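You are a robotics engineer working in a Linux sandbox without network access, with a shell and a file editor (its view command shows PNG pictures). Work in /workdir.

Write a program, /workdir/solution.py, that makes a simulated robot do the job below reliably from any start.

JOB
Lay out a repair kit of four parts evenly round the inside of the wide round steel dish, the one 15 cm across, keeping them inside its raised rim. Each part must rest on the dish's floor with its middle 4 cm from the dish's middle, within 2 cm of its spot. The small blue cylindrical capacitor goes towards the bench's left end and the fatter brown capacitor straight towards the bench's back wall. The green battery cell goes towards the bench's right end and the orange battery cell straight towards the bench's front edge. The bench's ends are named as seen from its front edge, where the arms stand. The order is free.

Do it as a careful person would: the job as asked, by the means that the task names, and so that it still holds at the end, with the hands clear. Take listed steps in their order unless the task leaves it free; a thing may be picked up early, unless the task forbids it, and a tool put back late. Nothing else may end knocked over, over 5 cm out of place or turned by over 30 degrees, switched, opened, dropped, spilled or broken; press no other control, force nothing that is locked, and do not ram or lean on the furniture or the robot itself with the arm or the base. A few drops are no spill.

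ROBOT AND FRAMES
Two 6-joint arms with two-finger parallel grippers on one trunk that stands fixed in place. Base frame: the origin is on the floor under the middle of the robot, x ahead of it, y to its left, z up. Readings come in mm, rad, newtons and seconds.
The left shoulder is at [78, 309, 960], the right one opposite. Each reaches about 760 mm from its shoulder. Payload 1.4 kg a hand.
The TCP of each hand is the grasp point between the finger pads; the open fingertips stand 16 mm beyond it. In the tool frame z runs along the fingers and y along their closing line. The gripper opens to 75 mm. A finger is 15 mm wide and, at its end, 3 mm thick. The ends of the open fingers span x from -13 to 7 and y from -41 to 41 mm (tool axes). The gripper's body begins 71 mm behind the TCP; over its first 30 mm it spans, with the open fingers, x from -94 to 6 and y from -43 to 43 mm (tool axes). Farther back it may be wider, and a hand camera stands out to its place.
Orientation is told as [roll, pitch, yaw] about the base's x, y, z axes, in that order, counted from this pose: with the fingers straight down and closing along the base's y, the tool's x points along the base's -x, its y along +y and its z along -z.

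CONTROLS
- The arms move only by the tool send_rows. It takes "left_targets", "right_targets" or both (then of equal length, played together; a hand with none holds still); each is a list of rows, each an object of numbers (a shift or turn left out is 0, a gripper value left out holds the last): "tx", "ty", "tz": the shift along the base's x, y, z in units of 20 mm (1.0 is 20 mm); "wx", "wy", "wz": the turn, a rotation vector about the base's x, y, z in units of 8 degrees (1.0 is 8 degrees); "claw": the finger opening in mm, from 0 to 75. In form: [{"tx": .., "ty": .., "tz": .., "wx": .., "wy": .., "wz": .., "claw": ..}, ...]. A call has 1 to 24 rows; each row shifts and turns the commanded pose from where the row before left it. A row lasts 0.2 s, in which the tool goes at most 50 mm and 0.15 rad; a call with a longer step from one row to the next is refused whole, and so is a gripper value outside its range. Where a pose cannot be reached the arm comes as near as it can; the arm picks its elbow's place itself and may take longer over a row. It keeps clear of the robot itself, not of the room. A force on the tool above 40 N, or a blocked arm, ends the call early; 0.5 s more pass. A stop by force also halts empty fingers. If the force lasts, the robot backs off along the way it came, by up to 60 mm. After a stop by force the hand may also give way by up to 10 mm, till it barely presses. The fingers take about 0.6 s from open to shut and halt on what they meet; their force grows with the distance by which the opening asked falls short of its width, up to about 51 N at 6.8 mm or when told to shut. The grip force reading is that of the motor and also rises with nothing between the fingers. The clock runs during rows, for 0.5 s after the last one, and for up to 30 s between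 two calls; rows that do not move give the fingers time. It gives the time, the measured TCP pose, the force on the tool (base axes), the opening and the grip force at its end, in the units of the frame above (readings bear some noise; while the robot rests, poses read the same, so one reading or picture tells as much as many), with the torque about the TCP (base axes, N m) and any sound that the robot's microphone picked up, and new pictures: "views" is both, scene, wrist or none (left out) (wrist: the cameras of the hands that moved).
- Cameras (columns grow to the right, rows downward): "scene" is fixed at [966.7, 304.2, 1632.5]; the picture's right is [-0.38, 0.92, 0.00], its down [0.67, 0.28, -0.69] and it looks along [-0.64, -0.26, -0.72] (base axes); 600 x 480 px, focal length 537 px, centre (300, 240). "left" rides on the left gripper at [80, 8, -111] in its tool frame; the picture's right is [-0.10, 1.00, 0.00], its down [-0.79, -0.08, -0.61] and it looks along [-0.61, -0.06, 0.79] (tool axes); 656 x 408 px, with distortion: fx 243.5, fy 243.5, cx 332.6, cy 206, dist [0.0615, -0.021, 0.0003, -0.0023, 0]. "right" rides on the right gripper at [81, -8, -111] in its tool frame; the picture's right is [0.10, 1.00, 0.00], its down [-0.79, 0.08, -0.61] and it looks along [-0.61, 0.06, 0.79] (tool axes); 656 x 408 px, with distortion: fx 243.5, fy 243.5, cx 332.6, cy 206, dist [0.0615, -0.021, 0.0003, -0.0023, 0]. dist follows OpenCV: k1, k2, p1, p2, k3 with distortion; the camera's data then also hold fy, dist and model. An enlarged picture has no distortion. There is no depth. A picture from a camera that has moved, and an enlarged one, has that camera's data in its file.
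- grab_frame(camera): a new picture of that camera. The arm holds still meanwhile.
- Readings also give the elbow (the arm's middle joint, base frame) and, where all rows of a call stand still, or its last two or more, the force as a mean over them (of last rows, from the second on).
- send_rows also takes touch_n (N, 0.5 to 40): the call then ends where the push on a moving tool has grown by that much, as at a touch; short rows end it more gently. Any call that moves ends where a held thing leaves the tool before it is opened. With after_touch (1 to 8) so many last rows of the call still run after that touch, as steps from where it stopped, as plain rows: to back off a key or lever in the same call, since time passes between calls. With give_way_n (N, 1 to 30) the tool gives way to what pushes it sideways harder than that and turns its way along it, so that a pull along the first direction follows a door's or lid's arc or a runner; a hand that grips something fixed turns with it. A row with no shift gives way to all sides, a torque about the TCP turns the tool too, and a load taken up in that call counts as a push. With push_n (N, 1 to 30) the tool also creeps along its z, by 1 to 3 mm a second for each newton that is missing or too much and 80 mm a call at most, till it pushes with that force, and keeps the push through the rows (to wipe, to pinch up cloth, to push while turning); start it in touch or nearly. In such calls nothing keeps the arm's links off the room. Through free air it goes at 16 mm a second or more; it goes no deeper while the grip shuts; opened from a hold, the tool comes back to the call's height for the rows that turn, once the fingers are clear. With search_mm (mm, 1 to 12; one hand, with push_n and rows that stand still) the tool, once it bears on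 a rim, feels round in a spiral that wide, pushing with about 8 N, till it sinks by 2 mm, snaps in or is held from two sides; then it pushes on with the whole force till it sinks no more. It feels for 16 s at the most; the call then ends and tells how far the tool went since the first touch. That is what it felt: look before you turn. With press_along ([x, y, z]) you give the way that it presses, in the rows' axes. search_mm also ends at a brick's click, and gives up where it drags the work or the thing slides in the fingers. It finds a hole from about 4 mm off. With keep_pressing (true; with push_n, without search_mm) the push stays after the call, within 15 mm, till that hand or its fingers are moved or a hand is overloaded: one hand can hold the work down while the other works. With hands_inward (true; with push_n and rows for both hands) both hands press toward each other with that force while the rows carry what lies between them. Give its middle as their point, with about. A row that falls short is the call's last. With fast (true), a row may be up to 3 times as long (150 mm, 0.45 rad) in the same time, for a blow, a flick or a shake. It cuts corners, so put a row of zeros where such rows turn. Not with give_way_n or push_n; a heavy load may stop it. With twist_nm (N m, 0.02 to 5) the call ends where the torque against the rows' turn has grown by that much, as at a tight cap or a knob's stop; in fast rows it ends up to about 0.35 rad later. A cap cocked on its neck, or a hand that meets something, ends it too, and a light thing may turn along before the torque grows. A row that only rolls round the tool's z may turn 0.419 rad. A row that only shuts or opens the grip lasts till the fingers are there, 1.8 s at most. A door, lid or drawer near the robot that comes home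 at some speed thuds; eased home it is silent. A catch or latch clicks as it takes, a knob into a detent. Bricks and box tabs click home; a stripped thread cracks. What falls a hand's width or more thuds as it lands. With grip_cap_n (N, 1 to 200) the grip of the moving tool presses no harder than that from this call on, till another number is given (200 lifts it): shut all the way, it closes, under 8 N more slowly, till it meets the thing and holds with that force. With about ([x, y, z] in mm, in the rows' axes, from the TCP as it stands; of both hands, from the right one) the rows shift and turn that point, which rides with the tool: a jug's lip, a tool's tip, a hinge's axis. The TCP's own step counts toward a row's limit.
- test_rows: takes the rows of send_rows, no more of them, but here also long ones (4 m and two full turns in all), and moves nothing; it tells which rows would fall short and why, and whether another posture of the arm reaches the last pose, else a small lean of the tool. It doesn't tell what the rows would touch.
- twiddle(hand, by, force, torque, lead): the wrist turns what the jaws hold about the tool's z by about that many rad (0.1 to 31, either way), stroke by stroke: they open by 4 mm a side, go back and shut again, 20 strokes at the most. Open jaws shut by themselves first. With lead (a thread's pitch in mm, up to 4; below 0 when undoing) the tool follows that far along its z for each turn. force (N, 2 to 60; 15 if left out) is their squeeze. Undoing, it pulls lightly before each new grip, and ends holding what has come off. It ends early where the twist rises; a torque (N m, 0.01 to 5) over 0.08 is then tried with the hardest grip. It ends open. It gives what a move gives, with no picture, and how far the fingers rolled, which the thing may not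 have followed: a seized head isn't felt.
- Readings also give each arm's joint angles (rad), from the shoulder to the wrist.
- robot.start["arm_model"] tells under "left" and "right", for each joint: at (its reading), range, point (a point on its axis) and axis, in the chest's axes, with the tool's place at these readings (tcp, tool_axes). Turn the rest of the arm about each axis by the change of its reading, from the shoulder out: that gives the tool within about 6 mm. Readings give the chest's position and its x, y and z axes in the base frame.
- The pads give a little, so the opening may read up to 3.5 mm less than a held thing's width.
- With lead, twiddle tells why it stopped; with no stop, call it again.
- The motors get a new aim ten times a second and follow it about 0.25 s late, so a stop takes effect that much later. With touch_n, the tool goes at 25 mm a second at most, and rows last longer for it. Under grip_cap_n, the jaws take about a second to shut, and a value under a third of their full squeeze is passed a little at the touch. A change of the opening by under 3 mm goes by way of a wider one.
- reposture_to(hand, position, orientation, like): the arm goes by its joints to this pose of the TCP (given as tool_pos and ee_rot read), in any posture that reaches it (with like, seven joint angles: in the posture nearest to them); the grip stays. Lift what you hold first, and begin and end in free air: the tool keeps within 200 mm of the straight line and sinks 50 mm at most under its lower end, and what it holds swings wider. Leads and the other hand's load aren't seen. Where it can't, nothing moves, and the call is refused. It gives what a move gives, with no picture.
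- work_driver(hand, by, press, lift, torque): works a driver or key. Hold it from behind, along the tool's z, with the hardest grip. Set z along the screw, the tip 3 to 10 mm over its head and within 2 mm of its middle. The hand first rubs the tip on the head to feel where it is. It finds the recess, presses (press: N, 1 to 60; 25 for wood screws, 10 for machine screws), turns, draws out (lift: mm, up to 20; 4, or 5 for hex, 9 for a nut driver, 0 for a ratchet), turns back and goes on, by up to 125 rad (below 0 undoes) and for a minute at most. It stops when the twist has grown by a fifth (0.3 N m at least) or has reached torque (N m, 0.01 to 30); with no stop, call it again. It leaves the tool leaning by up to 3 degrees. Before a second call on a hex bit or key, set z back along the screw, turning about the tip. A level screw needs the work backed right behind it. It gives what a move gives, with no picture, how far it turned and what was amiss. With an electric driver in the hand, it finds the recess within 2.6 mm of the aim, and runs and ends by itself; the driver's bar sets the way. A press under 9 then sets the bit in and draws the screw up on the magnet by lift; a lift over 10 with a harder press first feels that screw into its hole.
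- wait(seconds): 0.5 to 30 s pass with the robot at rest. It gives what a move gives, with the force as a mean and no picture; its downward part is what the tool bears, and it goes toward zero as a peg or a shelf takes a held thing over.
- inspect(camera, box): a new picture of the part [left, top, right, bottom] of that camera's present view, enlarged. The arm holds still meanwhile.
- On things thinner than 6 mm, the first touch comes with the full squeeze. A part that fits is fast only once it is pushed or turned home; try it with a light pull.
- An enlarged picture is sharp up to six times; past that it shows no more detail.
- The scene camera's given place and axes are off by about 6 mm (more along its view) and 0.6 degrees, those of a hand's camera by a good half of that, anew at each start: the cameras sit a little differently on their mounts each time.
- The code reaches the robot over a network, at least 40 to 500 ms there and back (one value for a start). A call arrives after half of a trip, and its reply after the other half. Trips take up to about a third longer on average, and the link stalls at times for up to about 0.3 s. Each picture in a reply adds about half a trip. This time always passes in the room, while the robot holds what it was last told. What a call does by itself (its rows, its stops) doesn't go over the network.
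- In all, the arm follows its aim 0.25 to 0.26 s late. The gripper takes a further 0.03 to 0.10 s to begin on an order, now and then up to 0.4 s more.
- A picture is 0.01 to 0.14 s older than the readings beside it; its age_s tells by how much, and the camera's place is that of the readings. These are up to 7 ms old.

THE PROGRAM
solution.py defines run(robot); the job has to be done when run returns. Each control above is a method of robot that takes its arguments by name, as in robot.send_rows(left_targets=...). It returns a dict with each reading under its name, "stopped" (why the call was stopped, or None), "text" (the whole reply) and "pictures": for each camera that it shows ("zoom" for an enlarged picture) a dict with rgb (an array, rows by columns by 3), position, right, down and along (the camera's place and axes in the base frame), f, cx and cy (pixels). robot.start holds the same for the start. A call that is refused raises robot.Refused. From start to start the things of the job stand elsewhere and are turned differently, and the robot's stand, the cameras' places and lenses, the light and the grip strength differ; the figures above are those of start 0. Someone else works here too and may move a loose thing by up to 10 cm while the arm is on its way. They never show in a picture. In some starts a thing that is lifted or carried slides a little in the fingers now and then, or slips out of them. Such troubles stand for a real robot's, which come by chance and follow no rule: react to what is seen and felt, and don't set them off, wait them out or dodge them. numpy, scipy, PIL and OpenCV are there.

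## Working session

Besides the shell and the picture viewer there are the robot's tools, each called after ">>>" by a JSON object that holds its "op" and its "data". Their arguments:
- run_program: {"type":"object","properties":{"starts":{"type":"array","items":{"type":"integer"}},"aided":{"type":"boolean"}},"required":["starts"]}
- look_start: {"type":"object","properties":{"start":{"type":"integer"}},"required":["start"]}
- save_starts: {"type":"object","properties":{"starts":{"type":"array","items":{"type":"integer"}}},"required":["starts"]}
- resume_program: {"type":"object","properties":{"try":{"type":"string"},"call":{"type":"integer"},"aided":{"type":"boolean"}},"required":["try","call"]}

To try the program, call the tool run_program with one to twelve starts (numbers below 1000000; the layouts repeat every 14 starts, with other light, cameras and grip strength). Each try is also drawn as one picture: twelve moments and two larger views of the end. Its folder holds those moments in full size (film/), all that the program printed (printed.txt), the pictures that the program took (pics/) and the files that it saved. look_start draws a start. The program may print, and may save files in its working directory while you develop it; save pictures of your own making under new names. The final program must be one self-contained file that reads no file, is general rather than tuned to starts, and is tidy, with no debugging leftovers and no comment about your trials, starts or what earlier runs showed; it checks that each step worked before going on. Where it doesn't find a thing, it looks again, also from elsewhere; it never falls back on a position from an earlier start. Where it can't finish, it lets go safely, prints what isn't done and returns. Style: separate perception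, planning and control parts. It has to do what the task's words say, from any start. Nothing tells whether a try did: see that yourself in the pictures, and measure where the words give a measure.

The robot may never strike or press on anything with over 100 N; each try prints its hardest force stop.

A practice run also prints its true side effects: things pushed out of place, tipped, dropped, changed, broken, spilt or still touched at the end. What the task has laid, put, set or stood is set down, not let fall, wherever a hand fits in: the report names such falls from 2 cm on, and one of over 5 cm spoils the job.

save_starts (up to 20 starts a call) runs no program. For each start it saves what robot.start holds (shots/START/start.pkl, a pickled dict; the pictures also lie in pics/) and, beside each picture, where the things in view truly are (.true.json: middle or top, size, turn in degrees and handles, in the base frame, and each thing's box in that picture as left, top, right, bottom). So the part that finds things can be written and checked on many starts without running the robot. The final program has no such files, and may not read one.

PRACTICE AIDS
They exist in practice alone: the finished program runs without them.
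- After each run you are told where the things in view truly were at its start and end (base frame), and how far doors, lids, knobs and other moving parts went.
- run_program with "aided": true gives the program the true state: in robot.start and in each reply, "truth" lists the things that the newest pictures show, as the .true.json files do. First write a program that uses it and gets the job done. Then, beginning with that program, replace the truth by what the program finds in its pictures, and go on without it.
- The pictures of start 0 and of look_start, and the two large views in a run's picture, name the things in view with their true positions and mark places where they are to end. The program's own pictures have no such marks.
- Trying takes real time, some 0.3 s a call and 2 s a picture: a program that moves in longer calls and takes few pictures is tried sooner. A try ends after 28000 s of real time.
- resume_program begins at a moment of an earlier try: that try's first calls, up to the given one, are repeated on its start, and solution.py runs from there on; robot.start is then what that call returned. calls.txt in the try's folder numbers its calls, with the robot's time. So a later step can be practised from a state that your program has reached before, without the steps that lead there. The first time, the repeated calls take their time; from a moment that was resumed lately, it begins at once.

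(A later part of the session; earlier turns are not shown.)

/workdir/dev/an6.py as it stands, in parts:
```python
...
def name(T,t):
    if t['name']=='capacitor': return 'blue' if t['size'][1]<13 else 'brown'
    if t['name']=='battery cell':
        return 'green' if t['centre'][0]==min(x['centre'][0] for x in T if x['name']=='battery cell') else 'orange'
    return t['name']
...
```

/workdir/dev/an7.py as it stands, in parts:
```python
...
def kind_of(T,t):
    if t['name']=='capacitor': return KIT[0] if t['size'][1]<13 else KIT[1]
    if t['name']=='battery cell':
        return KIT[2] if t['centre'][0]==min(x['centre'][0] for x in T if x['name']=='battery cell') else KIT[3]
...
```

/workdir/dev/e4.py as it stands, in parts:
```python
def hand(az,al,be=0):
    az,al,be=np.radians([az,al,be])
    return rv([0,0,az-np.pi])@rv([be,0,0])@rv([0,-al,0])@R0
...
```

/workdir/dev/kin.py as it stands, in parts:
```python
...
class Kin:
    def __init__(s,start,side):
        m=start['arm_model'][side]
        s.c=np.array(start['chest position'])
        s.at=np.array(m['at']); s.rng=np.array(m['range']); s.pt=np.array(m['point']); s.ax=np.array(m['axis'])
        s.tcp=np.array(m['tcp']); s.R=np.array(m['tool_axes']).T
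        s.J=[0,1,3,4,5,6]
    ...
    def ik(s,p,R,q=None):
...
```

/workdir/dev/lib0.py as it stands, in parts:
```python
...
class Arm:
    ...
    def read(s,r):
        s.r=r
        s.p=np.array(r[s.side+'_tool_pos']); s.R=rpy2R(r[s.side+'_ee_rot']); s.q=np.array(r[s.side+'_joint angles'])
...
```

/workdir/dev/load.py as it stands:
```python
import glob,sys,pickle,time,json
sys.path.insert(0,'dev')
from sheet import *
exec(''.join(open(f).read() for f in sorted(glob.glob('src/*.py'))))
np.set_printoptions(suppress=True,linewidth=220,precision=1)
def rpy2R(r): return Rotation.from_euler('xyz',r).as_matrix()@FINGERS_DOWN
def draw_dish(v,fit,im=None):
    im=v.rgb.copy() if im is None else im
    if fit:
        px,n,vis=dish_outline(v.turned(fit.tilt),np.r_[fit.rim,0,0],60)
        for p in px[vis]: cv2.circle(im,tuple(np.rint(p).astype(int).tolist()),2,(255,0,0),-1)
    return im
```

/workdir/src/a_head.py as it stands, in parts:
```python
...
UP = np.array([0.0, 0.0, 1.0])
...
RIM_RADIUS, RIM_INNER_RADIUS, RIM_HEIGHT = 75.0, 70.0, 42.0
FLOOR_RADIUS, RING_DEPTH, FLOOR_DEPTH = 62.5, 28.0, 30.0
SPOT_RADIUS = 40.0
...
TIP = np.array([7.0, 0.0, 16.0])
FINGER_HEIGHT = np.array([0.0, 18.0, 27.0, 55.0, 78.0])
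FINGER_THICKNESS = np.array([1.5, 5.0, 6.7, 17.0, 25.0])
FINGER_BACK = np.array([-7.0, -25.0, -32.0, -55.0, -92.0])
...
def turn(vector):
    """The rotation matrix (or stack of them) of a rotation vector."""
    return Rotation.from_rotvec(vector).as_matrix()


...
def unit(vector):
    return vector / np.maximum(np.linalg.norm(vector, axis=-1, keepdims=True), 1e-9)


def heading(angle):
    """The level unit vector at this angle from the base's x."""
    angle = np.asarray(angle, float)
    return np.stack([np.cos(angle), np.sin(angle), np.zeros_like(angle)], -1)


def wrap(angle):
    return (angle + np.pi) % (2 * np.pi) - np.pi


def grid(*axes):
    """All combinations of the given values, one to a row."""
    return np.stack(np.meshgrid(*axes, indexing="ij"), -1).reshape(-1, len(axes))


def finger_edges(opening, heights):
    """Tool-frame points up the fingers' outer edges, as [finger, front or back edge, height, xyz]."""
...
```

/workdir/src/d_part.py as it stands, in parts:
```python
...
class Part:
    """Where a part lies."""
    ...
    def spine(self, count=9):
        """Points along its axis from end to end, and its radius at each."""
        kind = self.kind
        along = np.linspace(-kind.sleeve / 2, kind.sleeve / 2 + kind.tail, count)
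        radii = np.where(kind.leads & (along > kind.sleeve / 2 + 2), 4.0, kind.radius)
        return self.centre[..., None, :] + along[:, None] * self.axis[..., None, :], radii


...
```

View /workdir/dev/a.png

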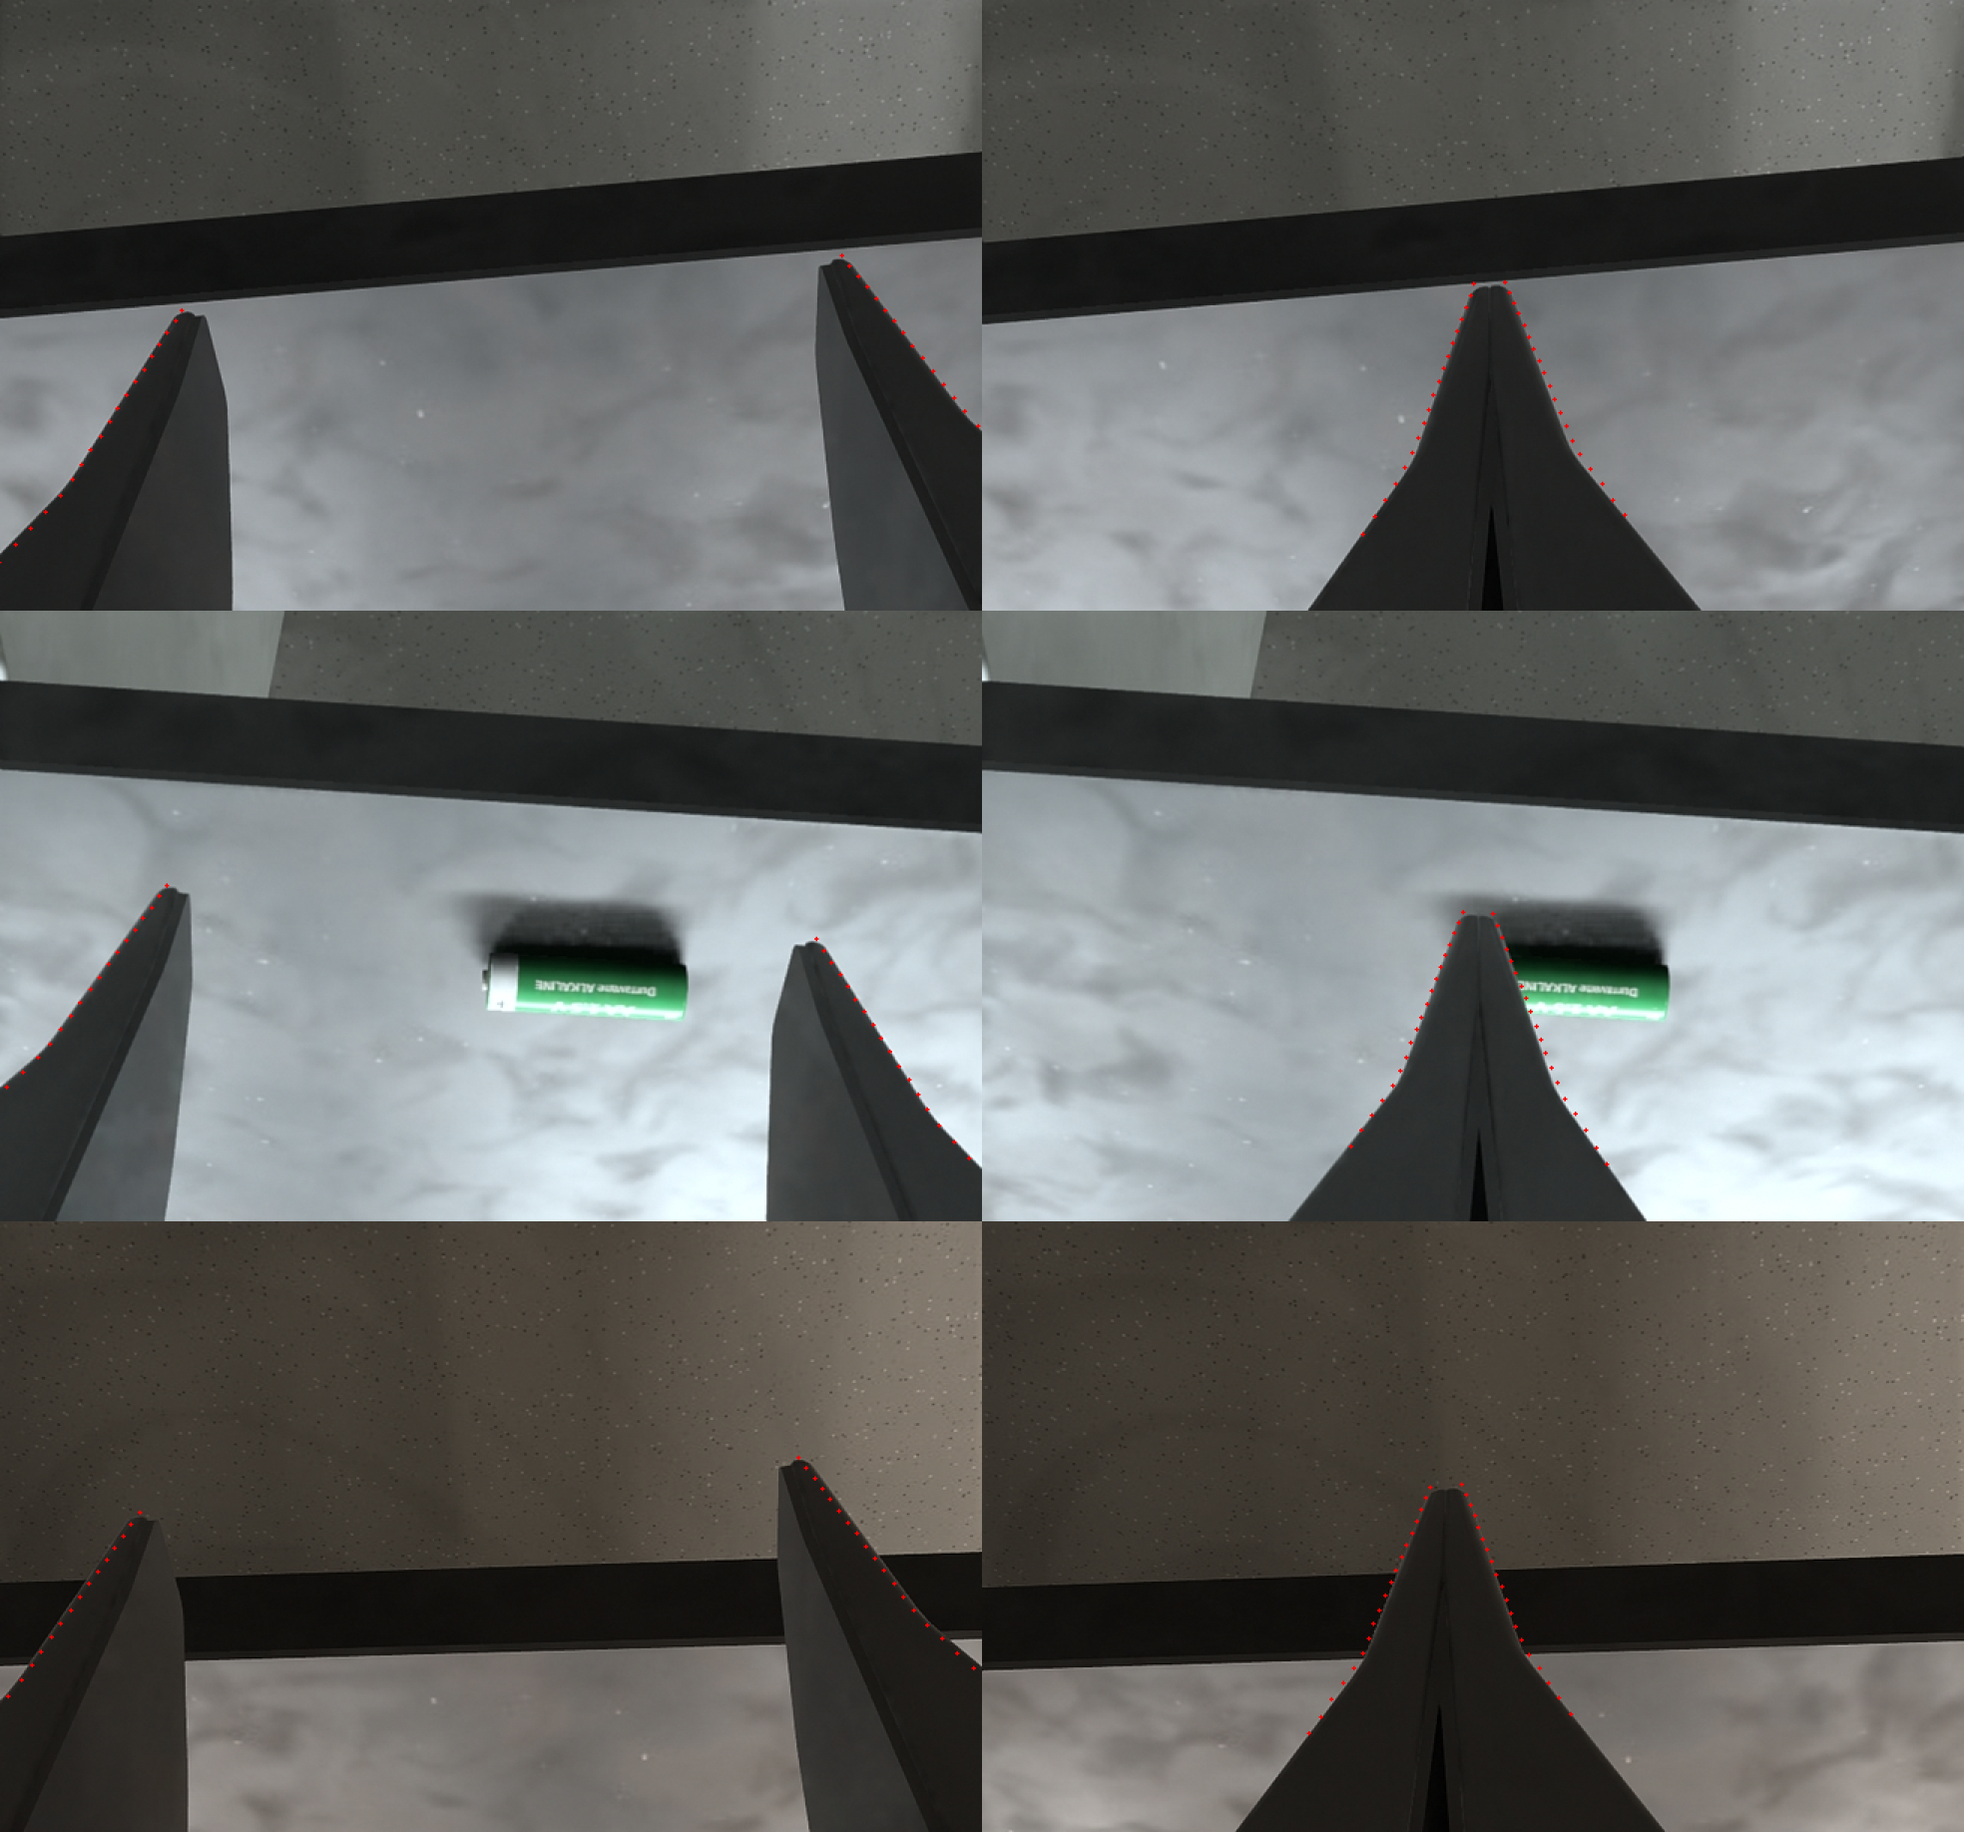

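```bash
cd /workdir; sed -i 's/FINGER_THICKNESS = np.array(\[1.5, 5.0, 6.7, 17.0, 25.0\])/FINGER_THICKNESS = np.array([2.0, 5.5, 7.2, 17.5, 25.0])/' src/a_head.py
cat > src/e_plan.py <<'E'
# ---------------------------------------------------------------------------
# Planning
# ---------------------------------------------------------------------------

APPROACH = 24.0          # how far above a grasp its straight approach begins
CARRY_OVER_RIM = 14.0    # the gap between a carried part and the rim's height
RELEASE_PLAY = 8.0       # how much wider than a part the fingers open to let it go


class Reach:
    """How much room one arm has left at a pose, from its joints as robot.start tells them."""

    def __init__(self, start, side):
        model, chest = start["arm_model"][side], np.array(start["chest axes"])
        points = start["chest position"] + np.array(model["point"] + [model["tcp"]]) @ chest
        self.foot, shoulder, _, elbow, pitch, yaw, roll, tcp = points
        yaw_axis = np.array(model["axis"][5]) @ chest
        wrist = yaw + yaw_axis * ((roll - yaw) @ yaw_axis)
        self.wrist = np.array(model["tool_axes"]) @ chest @ (wrist - tcp)
        plane = np.array([unit((wrist - self.foot) * [1, 1, 0]), UP])
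        chain = (np.array([shoulder, elbow, pitch, wrist]) - self.foot) @ plane.T
        links = np.diff(chain, axis=0)
        self.shoulder, self.lengths = chain[0], np.linalg.norm(links, axis=1)
        self.zero = np.array(model["at"])[[1, 3, 4]] - np.diff(np.arctan2(*links.T), prepend=0.0)
        self.limits = np.array(model["range"])[[1, 3, 4, 6]]

    def margin(self, tcp, axes):
        """The mm left to the arm's full stretch, or the like to a joint's stop; below 0 it falls short."""
        wrist = tcp + axes @ self.wrist - self.foot
        outward = unit(wrist * [1, 1, 0])
        upper, fore, neck = self.lengths
        neck_angle = np.arctan2(np.sum(axes[..., 2] * outward, -1), axes[..., 2, 2]) % (2 * np.pi)
        out = np.sum(wrist * outward, -1) - neck * np.sin(neck_angle) - self.shoulder[0]
        up = wrist[..., 2] - neck * np.cos(neck_angle) - self.shoulder[1]
        span = np.hypot(out, up)
        bend = np.arccos(np.clip((span ** 2 - upper ** 2 - fore ** 2) / (2 * upper * fore), -1, 1))
        upper_angle = np.arctan2(out, up) - np.arctan2(fore * np.sin(bend), upper + fore * np.cos(bend))
        inward = outward * np.cos(neck_angle)[..., None] - UP * np.sin(neck_angle)[..., None]
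        roll = np.arctan2(np.sum(inward * axes[..., 1], -1), np.sum(inward * axes[..., 0], -1))
        joints = np.stack([upper_angle, bend, wrap(neck_angle - upper_angle - bend), roll], -1) + [*self.zero, 0.0]
        to_stop = np.minimum(joints - self.limits[:, 0], self.limits[:, 1] - joints).min(-1)
        return np.minimum(upper + fore - span, 200.0 * to_stop)

    def bearing(self, point):
        """The heading from a point to the arm's foot."""
        return np.arctan2(*(self.foot - point)[1::-1])


def hand_axes(bearing, roll, lean):
    """The hand with its camera's side at this bearing, leant towards that side and rolled about it."""
    bearing, roll, lean = (np.asarray(angle, float)[..., None] for angle in (bearing, roll, lean))
    return turn(bearing * UP) @ turn(roll * [1, 0, 0]) @ turn(lean * [0, 1, 0]) @ np.diag([1.0, -1.0, -1.0])


def hand_outline(opening):
    """Tool-frame points on the fingers, the gripper's body and the camera's housing."""
    edges = finger_edges(opening, np.r_[0:40:4, 40:80:9])
    fingers = np.concatenate([edges, edges.mean(1, keepdims=True)], 1).reshape(-1, 3)
    return np.vstack([fingers, grid([6], [-55, -25, 25, 55], [-71]), grid([60, 100], [-25, 25], [-96])])


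@dataclass
class Layout:
    """The middle of the dish's rim and the parts that were found."""
    rim: np.ndarray
    parts: dict

    def shifted(self, offset):
        return Layout(self.rim + offset, {kind: replace(part, centre=part.centre + offset)
                                          for kind, part in self.parts.items()})

    def in_dish(self, point):
        return np.linalg.norm((point - self.rim)[..., :2], axis=-1) < RIM_INNER_RADIUS - 4

    def miss(self, kind):
        """How far a part lies from its spot."""
        if kind not in self.parts:
            return np.inf
        return float(np.linalg.norm((self.parts[kind].middle - self.rim - SPOT_RADIUS * heading(kind.spot))[:2]))

    def dish_gap(self, points, inside):
        """The distance of points from the dish's wall, below 0 where they are in or beyond it."""
        out, up = np.linalg.norm((points - self.rim)[..., :2], axis=-1), points[..., 2] - self.rim[2]
        wall = np.interp(up, [-RING_DEPTH, 0], [FLOOR_RADIUS, RIM_INNER_RADIUS])
        aside = np.where(inside & (out < RIM_RADIUS + 20), wall - out, out - RIM_RADIUS)
        return np.hypot(np.maximum(aside, 0), np.maximum(up, 0)) + np.minimum(np.maximum(aside, up), 0)

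    def part_gap(self, points, kind):
        """The distance of points from the parts other than this kind."""
        gap = np.full(points.shape[:-1], np.inf)
        for other in self.parts.values():
            if other.kind is not kind:
                gap = np.minimum(gap, other.distance(points))
        return gap

    def with_spots_taken(self):
        """The layout with the parts that aren't in the dish yet imagined on their spots."""
        coming = {kind: Part(kind, self.rim + SPOT_RADIUS * heading(kind.spot) - UP * (FLOOR_DEPTH - kind.radius),
                             heading(kind.spot + np.pi / 2))
                  for kind in KIT if kind not in self.parts or not self.in_dish(self.parts[kind].middle)}
        return Layout(self.rim, {**self.parts, **coming})


@dataclass
class Pose:
    """A hand's pose at a part that lies on the bench or the dish's floor."""
    tcp: np.ndarray
    axes: np.ndarray
    opening: float
    held: Part       # the part in the tool frame
    cost: float

    def above(self, height):
        """The TCP drawn back by this height in the fingers' plane."""
        way = unit(UP - self.axes[:, 1] * self.axes[2, 1])
        return self.tcp + way * height / way[2]


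def shortage(value, least, enough):
    """A cost that grows from 0 where a margin is enough to 10 where it is least, and bars less than that."""
    return np.where(value < least, np.inf, 10 * (np.maximum(enough - value, 0) / (enough - least)) ** 2)


def pose_costs(hand, layout, kind, tcp, axes, opening, height, inside):
    """The cost of each pose for nearness to the arm's limits, up to this height over it, and to other things."""
    way = unit(UP - axes[..., 1] * axes[:, 2:, 1])
    margin = np.minimum(hand.margin(tcp, axes), hand.margin(tcp + way * height / way[:, 2:], axes))
    costs = shortage(margin, 4.0, 36.0)
    fit = np.isfinite(costs)
    points = tcp[fit, None] + hand_outline(opening) @ np.swapaxes(axes[fit], 1, 2)
    gap = np.minimum(layout.dish_gap(points, inside), layout.part_gap(points, kind))
    costs[fit] += 2 * shortage(gap.min(1), -3.0, 7.0)
    return costs


def plan_grasp(hand, layout, part, side, lean):
    """The best way to grasp a part at this lean, with the camera over its tail (side 1) or its head (-1)."""
    radius, along = part.kind.radius, side * part.axis
    forward, down = np.array([np.cos(lean), 0, -np.sin(lean)]), np.array([np.sin(lean), 0, np.cos(lean)])
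    rolls = np.radians(np.arange(-18, 19, 3))
    axes = hand_axes(np.arctan2(along[1], along[0]), rolls, lean)
    options = []
    for play, penalty in ((15.0, 0.0), (11.0, 0.4), (7.0, 2.0)):
        opening = 2 * radius + play
        # With the lower fingertip on the floor, this much of the fingers reaches past the part's axis.
        depth = (radius - (opening / 2 + 2) * np.abs(np.sin(rolls))) / np.cos(rolls)
        grip = TIP - np.outer(depth, down) - 4.0 * forward
        centre = grip - side * forward * (0.0 if part.kind.leads else part.kind.tail / 2)
        tcp = part.centre - np.einsum("nij,nj->ni", axes, centre)
        costs = pose_costs(hand, layout, part.kind, tcp, axes, opening, APPROACH, layout.in_dish(part.middle))
        costs += penalty + shortage(depth, 1.5, 7.0)
        best = np.argmin(costs)
        options.append(Pose(tcp[best], axes[best], opening,
                            replace(part, centre=centre[best], axis=side * forward), costs[best]))
    return min(options, key=lambda pose: pose.cost)


def laying_poses(held, middles, bearings, rolls):
    """TCPs and orientations that bring the held part level onto these middles, or a fingertip to its floor."""
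    forward = held.axis * np.sign(held.axis[0])
    axes = hand_axes(bearings, rolls, np.arctan2(-forward[2], forward[0]))
    tcp = middles - axes @ held.middle
    tips = tcp[:, 2:] + axes[:, 2] @ finger_edges(2 * held.kind.radius, [0.0]).reshape(-1, 3).T
    return tcp + np.outer(np.maximum(middles[..., 2] - held.kind.radius - tips.min(1), 0), UP), axes


def plan_placing(hand, layout, held, now=None):
    """The best way to lay the held part on its spot, if possible near the hand's orientation now."""
    kind = held.kind
    radii, skews, rolls = grid([SPOT_RADIUS, SPOT_RADIUS - 4, SPOT_RADIUS - 8],
                               np.radians(np.arange(0, 360, 10)), np.radians(np.arange(-24, 25, 4))).T
    middles = layout.rim + np.outer(radii, heading(kind.spot)) - UP * (FLOOR_DEPTH - kind.radius)
    tcp, axes = laying_poses(held, middles, kind.spot + np.pi / 2 + skews, rolls)
    opening = 2 * kind.radius + RELEASE_PLAY
    costs = pose_costs(hand, layout, kind, tcp, axes, opening, FLOOR_DEPTH + CARRY_OVER_RIM, True)
    spine, thickness = held.spine()
    spine = tcp[:, None] + spine @ np.swapaxes(axes, 1, 2)
    gap = np.minimum(layout.dish_gap(spine, True), layout.with_spots_taken().part_gap(spine, kind)) - thickness
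    costs += shortage(gap.min(1), -6.0, 4.0) + (np.sin(skews) / 0.6) ** 2
    costs += (rolls / np.radians(10)) ** 2 + ((SPOT_RADIUS - radii) / 4) ** 2
    if now is not None:
        costs += (Rotation.from_matrix(axes @ now.T).magnitude() / 0.4) ** 2
    best = np.argmin(costs)
    return Pose(tcp[best], axes[best], opening, held, costs[best])


@dataclass
class Transfer:
    """How one hand is to take a part and lay it on its spot."""
    side: int
    lean: float
    grasp: Pose
    placing: Pose
    cost: float


def plan_transfer(hand, layout, part):
    """The cheapest transfer of a part by this hand, or None."""
    options = []
    for side, degrees in grid([1, -1], [14, 20, 26, 32, 37]):
        lean = np.radians(degrees)
        grasp = plan_grasp(hand, layout, part, side, lean)
        if np.isfinite(grasp.cost):
            placing = plan_placing(hand, layout, grasp.held)
            options.append(Transfer(side, lean, grasp, placing, grasp.cost + placing.cost + ((degrees - 23) / 9) ** 2))
    return min((option for option in options if np.isfinite(option.cost)), key=lambda option: option.cost, default=None)


E
python - <<'E'
s=open('/workdir/src/d_part.py').read()
s=s.replace('''        return self.centre[..., None, :] + along[:, None] * self.axis[..., None, :], radii
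''','''        return self.centre + np.outer(along, self.axis), radii

    def distance(self, points):
        """How far points are from it; where its tail isn't known, both ends count as half of one."""
        kind = self.kind
        relative = points - self.centre - self.axis * kind.tail / 2 * self.tail_sure
        along = relative @ self.axis
        beyond = np.abs(along) - (kind.sleeve + kind.tail) / 2
        aside = np.sqrt(np.maximum(np.sum(relative ** 2, -1) - along ** 2, 0)) - kind.radius
        return np.hypot(np.maximum(beyond, 0), np.maximum(aside, 0)) + np.minimum(np.maximum(beyond, aside), 0)
''')
open('/workdir/src/d_part.py','w').write(s)
E
cat > dev/pl1.py <<'E'
exec(open('dev/an7.py').read().split("if __name__")[0])
from kin import Kin
class H:
    def __init__(s,d,side): s.reach=Reach(d,side); s.side=side
    def margin(s,t,a): return s.reach.margin(t,a)
def lay(s):
    d=pickle.load(open(f'shots/{s}/start.pkl','rb'))
    T=json.load(open(f'shots/{s}/pics/000_scene.true.json'))['things']
    D=[np.array(t['centre']) for t in T if 'dish' in t['name']][0]+[0,0,21]
    P={}
    for k in KIT:
        c=np.array([t for t in T if kind_of(T,t) is k][0]['centre']); c[2]=850+k.radius
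        P[k]=Part(k,c+[0,k.tail/2,0],np.array([0,-1.,0]),0,True)
    return d,Layout(D,P)
def ang(R,lean):
    Q=R@hand_axes(0,0,lean).T
    return np.degrees([np.arctan2(Q[1,0],Q[0,0]),np.arctan2(Q[2,1],Q[2,2])]).round().astype(int)
if __name__=='__main__':
  d,L=lay(0); rng=np.random.default_rng(0)
  for side in('left','right'):
    h=H(d,side); k=Kin(d,side); bad=0
    for i in range(150):
        p=np.r_[rng.uniform(250,680),rng.uniform(-100,500)*(1 if side=='left' else -1),rng.uniform(860,1050)]
        R=hand_axes(rng.uniform(1,5.2),rng.uniform(-.4,.4),rng.uniform(0,.6))
        m=h.margin(p,R); q,e=k.ik(p,R)
        if (m>2 and e>2) or (m<-2 and e<0.5): bad+=1; print(side,m,e,p,q)
    print('bad',bad)
  for s in range(14):
    d,L=lay(s); o=[];t0=time.time()
    for k in KIT:
        side='left' if k.leads else 'right'
        t=plan_transfer(H(d,side),L,L.parts[k])
        o.append('%s none'%k.name[:3] if not t else '%s a%d %s o%d %.1f>%s r%d %.1f'%(k.name[:3],round(np.degrees(t.lean)),ang(t.grasp.axes,t.lean),t.grasp.opening-2*k.radius,t.grasp.cost,ang(t.placing.axes,t.lean),round(np.linalg.norm((t.placing.tcp+t.placing.axes@t.placing.held.middle-L.rim)[:2])),t.placing.cost))
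    print(s,L.rim[:2],' | '.join(o),round(time.time()-t0,1))
E
python dev/pl1.py
```

```text
bad 0
bad 0
0 [ 469. -108.] blu a32 [-90   0] o15 0.2>[150  -4] r40 1.6 | bro a37 [90 -3] o15 0.0>[110 -12] r40 1.9 | gre a20 [-90   0] o15 0.0>[180   0] r40 0.0 | ora a20 [90 -3] o15 0.3>[-90   0] r40 0.0 0.9
1 [499. -81.] blu a32 [-90   0] o15 0.2>[150  -4] r40 2.0 | bro a37 [-90   0] o15 0.0>[100 -16] r40 3.7 | gre a20 [-90   0] o15 0.0>[180   0] r40 0.0 | ora a26 [-90  12] o11 3.7>[-90   0] r40 0.0 0.8
2 [509.  93.] blu a20 [90  0] o15 0.3>[180   0] r40 0.1 | bro a26 [-90  12] o11 2.4>[100  -8] r40 1.0 | gre a32 [-90   0] o15 0.0>[160 -12] r36 4.2 | ora a37 [-90  15] o11 4.8>[-120   -4] r36 2.8 0.8
3 [423.  85.] blu a20 [-90   0] o15 0.2>[180   0] r40 0.0 | bro a26 [-90   0] o15 0.0>[90  0] r40 0.0 | gre a26 [-90   0] o15 0.0>[-170    4] r40 0.3 | ora a26 [-90   3] o15 0.2>[-90   0] r40 0.1 1.1
4 [477.  76.] blu a20 [-90   0] o15 0.2>[180   0] r40 0.0 | bro a26 [90 -6] o15 0.3>[100  -4] r40 0.2 | gre a26 [-90   0] o15 0.0>[170  -8] r36 1.9 | ora a32 [-90   9] o11 1.9>[-80   4] r40 1.0 0.9
5 [424. -63.] blu none | bro none | gre a20 [-90   0] o15 0.0>[180   0] r40 0.0 | ora a20 [-90   3] o15 0.2>[-90   0] r40 0.0 0.7
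6 [434. -14.] blu a20 [-90   0] o15 0.2>[180   0] r40 0.0 | bro a26 [ 90 -15] o11 3.5>[100  -4] r40 0.2 | gre none | ora none 0.6
7 [ 428. -138.] blu a26 [90  0] o15 0.2>[-160   12] r36 2.8 | bro a37 [90 -3] o15 0.0>[110  -8] r40 1.1 | gre a20 [-90   0] o15 0.0>[180   0] r40 0.0 | ora a20 [90  0] o15 0.0>[-90   0] r40 0.0 1.6
8 [494.  18.] blu a26 [-90   0] o15 0.2>[180   0] r40 0.0 | bro a32 [90  0] o15 0.0>[110  -4] r40 0.5 | gre a26 [-90   0] o15 0.0>[180   0] r40 0.3 | ora a26 [-90  15] o11 4.6>[-80   4] r40 0.3 2.0
9 [555.  69.] blu a26 [90 -6] o15 1.9>[180   0] r40 0.5 | bro a32 [-90  15] o11 4.4>[100 -16] r40 2.8 | gre a32 [-90   6] o11 2.6>[160 -16] r36 6.6 | ora a26 [-90   9] o7 5.1>[-70  20] r36 9.9 1.3
10 [564.  29.] blu a32 [90  0] o15 0.2>[-160    4] r40 1.2 | bro a32 [90 -6] o15 0.3>[100 -20] r40 4.1 | gre a37 [-90   0] o15 0.0>[-150   12] r36 3.2 | ora a32 [-90   0] o15 0.0>[-70  16] r36 6.1 1.3
11 [486. -29.] blu a26 [-90   0] o15 0.2>[170   0] r40 0.1 | bro a32 [90 -3] o15 0.1>[110  -8] r40 1.0 | gre a20 [90  0] o15 0.0>[180   0] r40 0.0 | ora a20 [ 90 -18] o7 8.0>[-90   0] r40 0.0 1.2
12 [508.  83.] blu a20 [-90   0] o15 0.2>[180   0] r40 0.0 | bro a26 [-90  12] o11 2.4>[110  -8] r40 1.1 | gre a32 [-90   0] o15 0.0>[160 -12] r36 3.1 | ora a32 [-90  12] o11 3.1>[-120    0] r36 3.8 1.2
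13 [525.  28.] blu a26 [-90   0] o15 0.2>[170   0] r40 0.1 | bro a32 [90 -6] o15 0.3>[100 -12] r40 1.6 | gre a32 [-90   0] o15 0.0>[170  -4] r36 1.5 | ora a26 [-90  12] o11 3.6>[-90   8] r36 2.5 1.7
```

```bash
cd /workdir; df -h . | tail -1; sed -i 's/self.zero = np.array(model\["at"\])\[\[1, 3, 4\]\] - np.diff(np.arctan2(\*links.T), prepend=0.0)/self.zero = wrap(np.array(model["at"])[[1, 3, 4]] - np.diff(np.arctan2(*links.T), prepend=0.0))/' src/e_plan.py
python dev/pl1.py | sed -n '8,9p'
cat > dev/pl2.py <<'E'
exec(open('dev/pl1.py').read().split("if __name__=='__main__':\n  d,L")[0])
d,L=lay(0); h=H(d,'left')
for p in ([260,400,1020],[220,400,1000],[200,430,1000],[180,460,1000],[150,500,1000],[220,330,1000],[240,250,1000],[100,520,1000]):
    p=np.array(p,float); print(p,[round(float(h.margin(p,hand_axes(h.reach.bearing(p),0,np.radians(a))))) for a in (-10,0,10,20)])
# feasibility over dish places
for k in KIT:
  side='left' if k.leads else 'right'; h=H(d,side); print(k.name)
  for x in (400,450,500,550,600,650):
    row=[]
    for y in (-240,-190,-140,-90,0,90,140,190):
        L2=Layout(np.array([x,y,892.]),{}); p=Part(k,np.array([480,330 if k.leads else -330,850+k.radius]),np.array([0,-1.,0]),0,True); L2.parts[k]=p
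        t=plan_transfer(h,L2,p); row.append('%5.1f'%(t.cost if t else np.inf))
    print(x,' '.join(row))
E
python dev/pl2.py
```

```text
/dev/vda        252G  1.8G   80G   3% /
5 [424. -63.] blu a26 [-90   0] o15 0.2>[180   0] r40 0.0 | bro a26 [90  0] o15 0.0>[100  -8] r40 0.7 | gre a20 [-90   0] o15 0.0>[180   0] r40 0.0 | ora a20 [-90   3] o15 0.2>[-90   0] r40 0.0 1.1
6 [434. -14.] blu a20 [-90   0] o15 0.2>[180   0] r40 0.0 | bro a26 [ 90 -15] o11 3.5>[100  -4] r40 0.2 | gre a20 [-90   0] o15 0.0>[180   0] r40 0.0 | ora a26 [ 90 -12] o11 3.2>[-90   0] r40 0.0 1.4
[ 260.  400. 1020.] [-16, 12, 41, 70]
[ 220.  400. 1000.] [2, 26, 50, 74]
[ 200.  430. 1000.] [2, 26, 51, 75]
[ 180.  460. 1000.] [2, 27, 53, 79]
[ 150.  500. 1000.] [1, 28, 56, 85]
[ 220.  330. 1000.] [1, 22, 43, 64]
[ 240.  250. 1000.] [2, 26, 50, 74]
[ 100.  520. 1000.] [0, 28, 57, 86]
blue capacitor
400  12.0   5.2   1.6   0.3   0.3   0.3   0.3   0.3
450  21.6   9.1   4.0   0.9   0.3   0.3   0.3   0.3
500   inf  16.8   8.2   3.8   0.3   0.3   0.3   0.3
550   inf  41.7  15.8   8.9   2.3   0.3   0.3   0.3
600   inf   inf   inf  17.4   6.7   2.8   1.4   1.3
650   inf   inf   inf   inf  16.5   8.6   5.9   4.6
brown capacitor
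400  12.5   5.5   2.5   0.8   0.1   0.1   0.1   0.1
450   inf   9.6   5.1   2.5   0.4   0.1   0.1   0.1
500   inf   inf   9.8   5.6   2.0   0.6   0.4   0.4
550   inf   inf   inf  11.5   5.1   2.8   1.9   1.6
600   inf   inf   inf   inf  10.2   6.2   5.3   4.4
650   inf   inf   inf   inf   inf  13.8  10.4   9.3
green cell
400   0.1   0.1   0.1   0.1   0.1   0.2   1.8   6.0
450   1.5   0.1   0.1   0.1   0.1   1.2   4.8  10.2
500   1.4   0.1   0.1   0.1   0.3   4.1   9.3  20.2
550   0.1   0.1   0.2   0.2   2.8   9.6  19.3   inf
600   1.2   1.2   1.3   3.0   7.3  21.3   inf   inf
650   4.0   4.8   6.1   8.6  18.7   inf   inf   inf
orange cell
400   0.1   0.1   0.1   0.1   0.1   0.2   1.6   4.7
450   1.5   0.1   0.1   0.1   0.1   1.2   4.1   9.6
500   1.4   0.1   0.1   0.1   0.5   4.8   9.3  19.3
550   0.1   0.1   0.5   0.9   3.8  10.2  20.1   inf
600   2.2   2.6   3.6   5.4  10.1  24.3   inf   inf
650   8.8   9.8  10.5  11.9  23.6   inf   inf   inf
```

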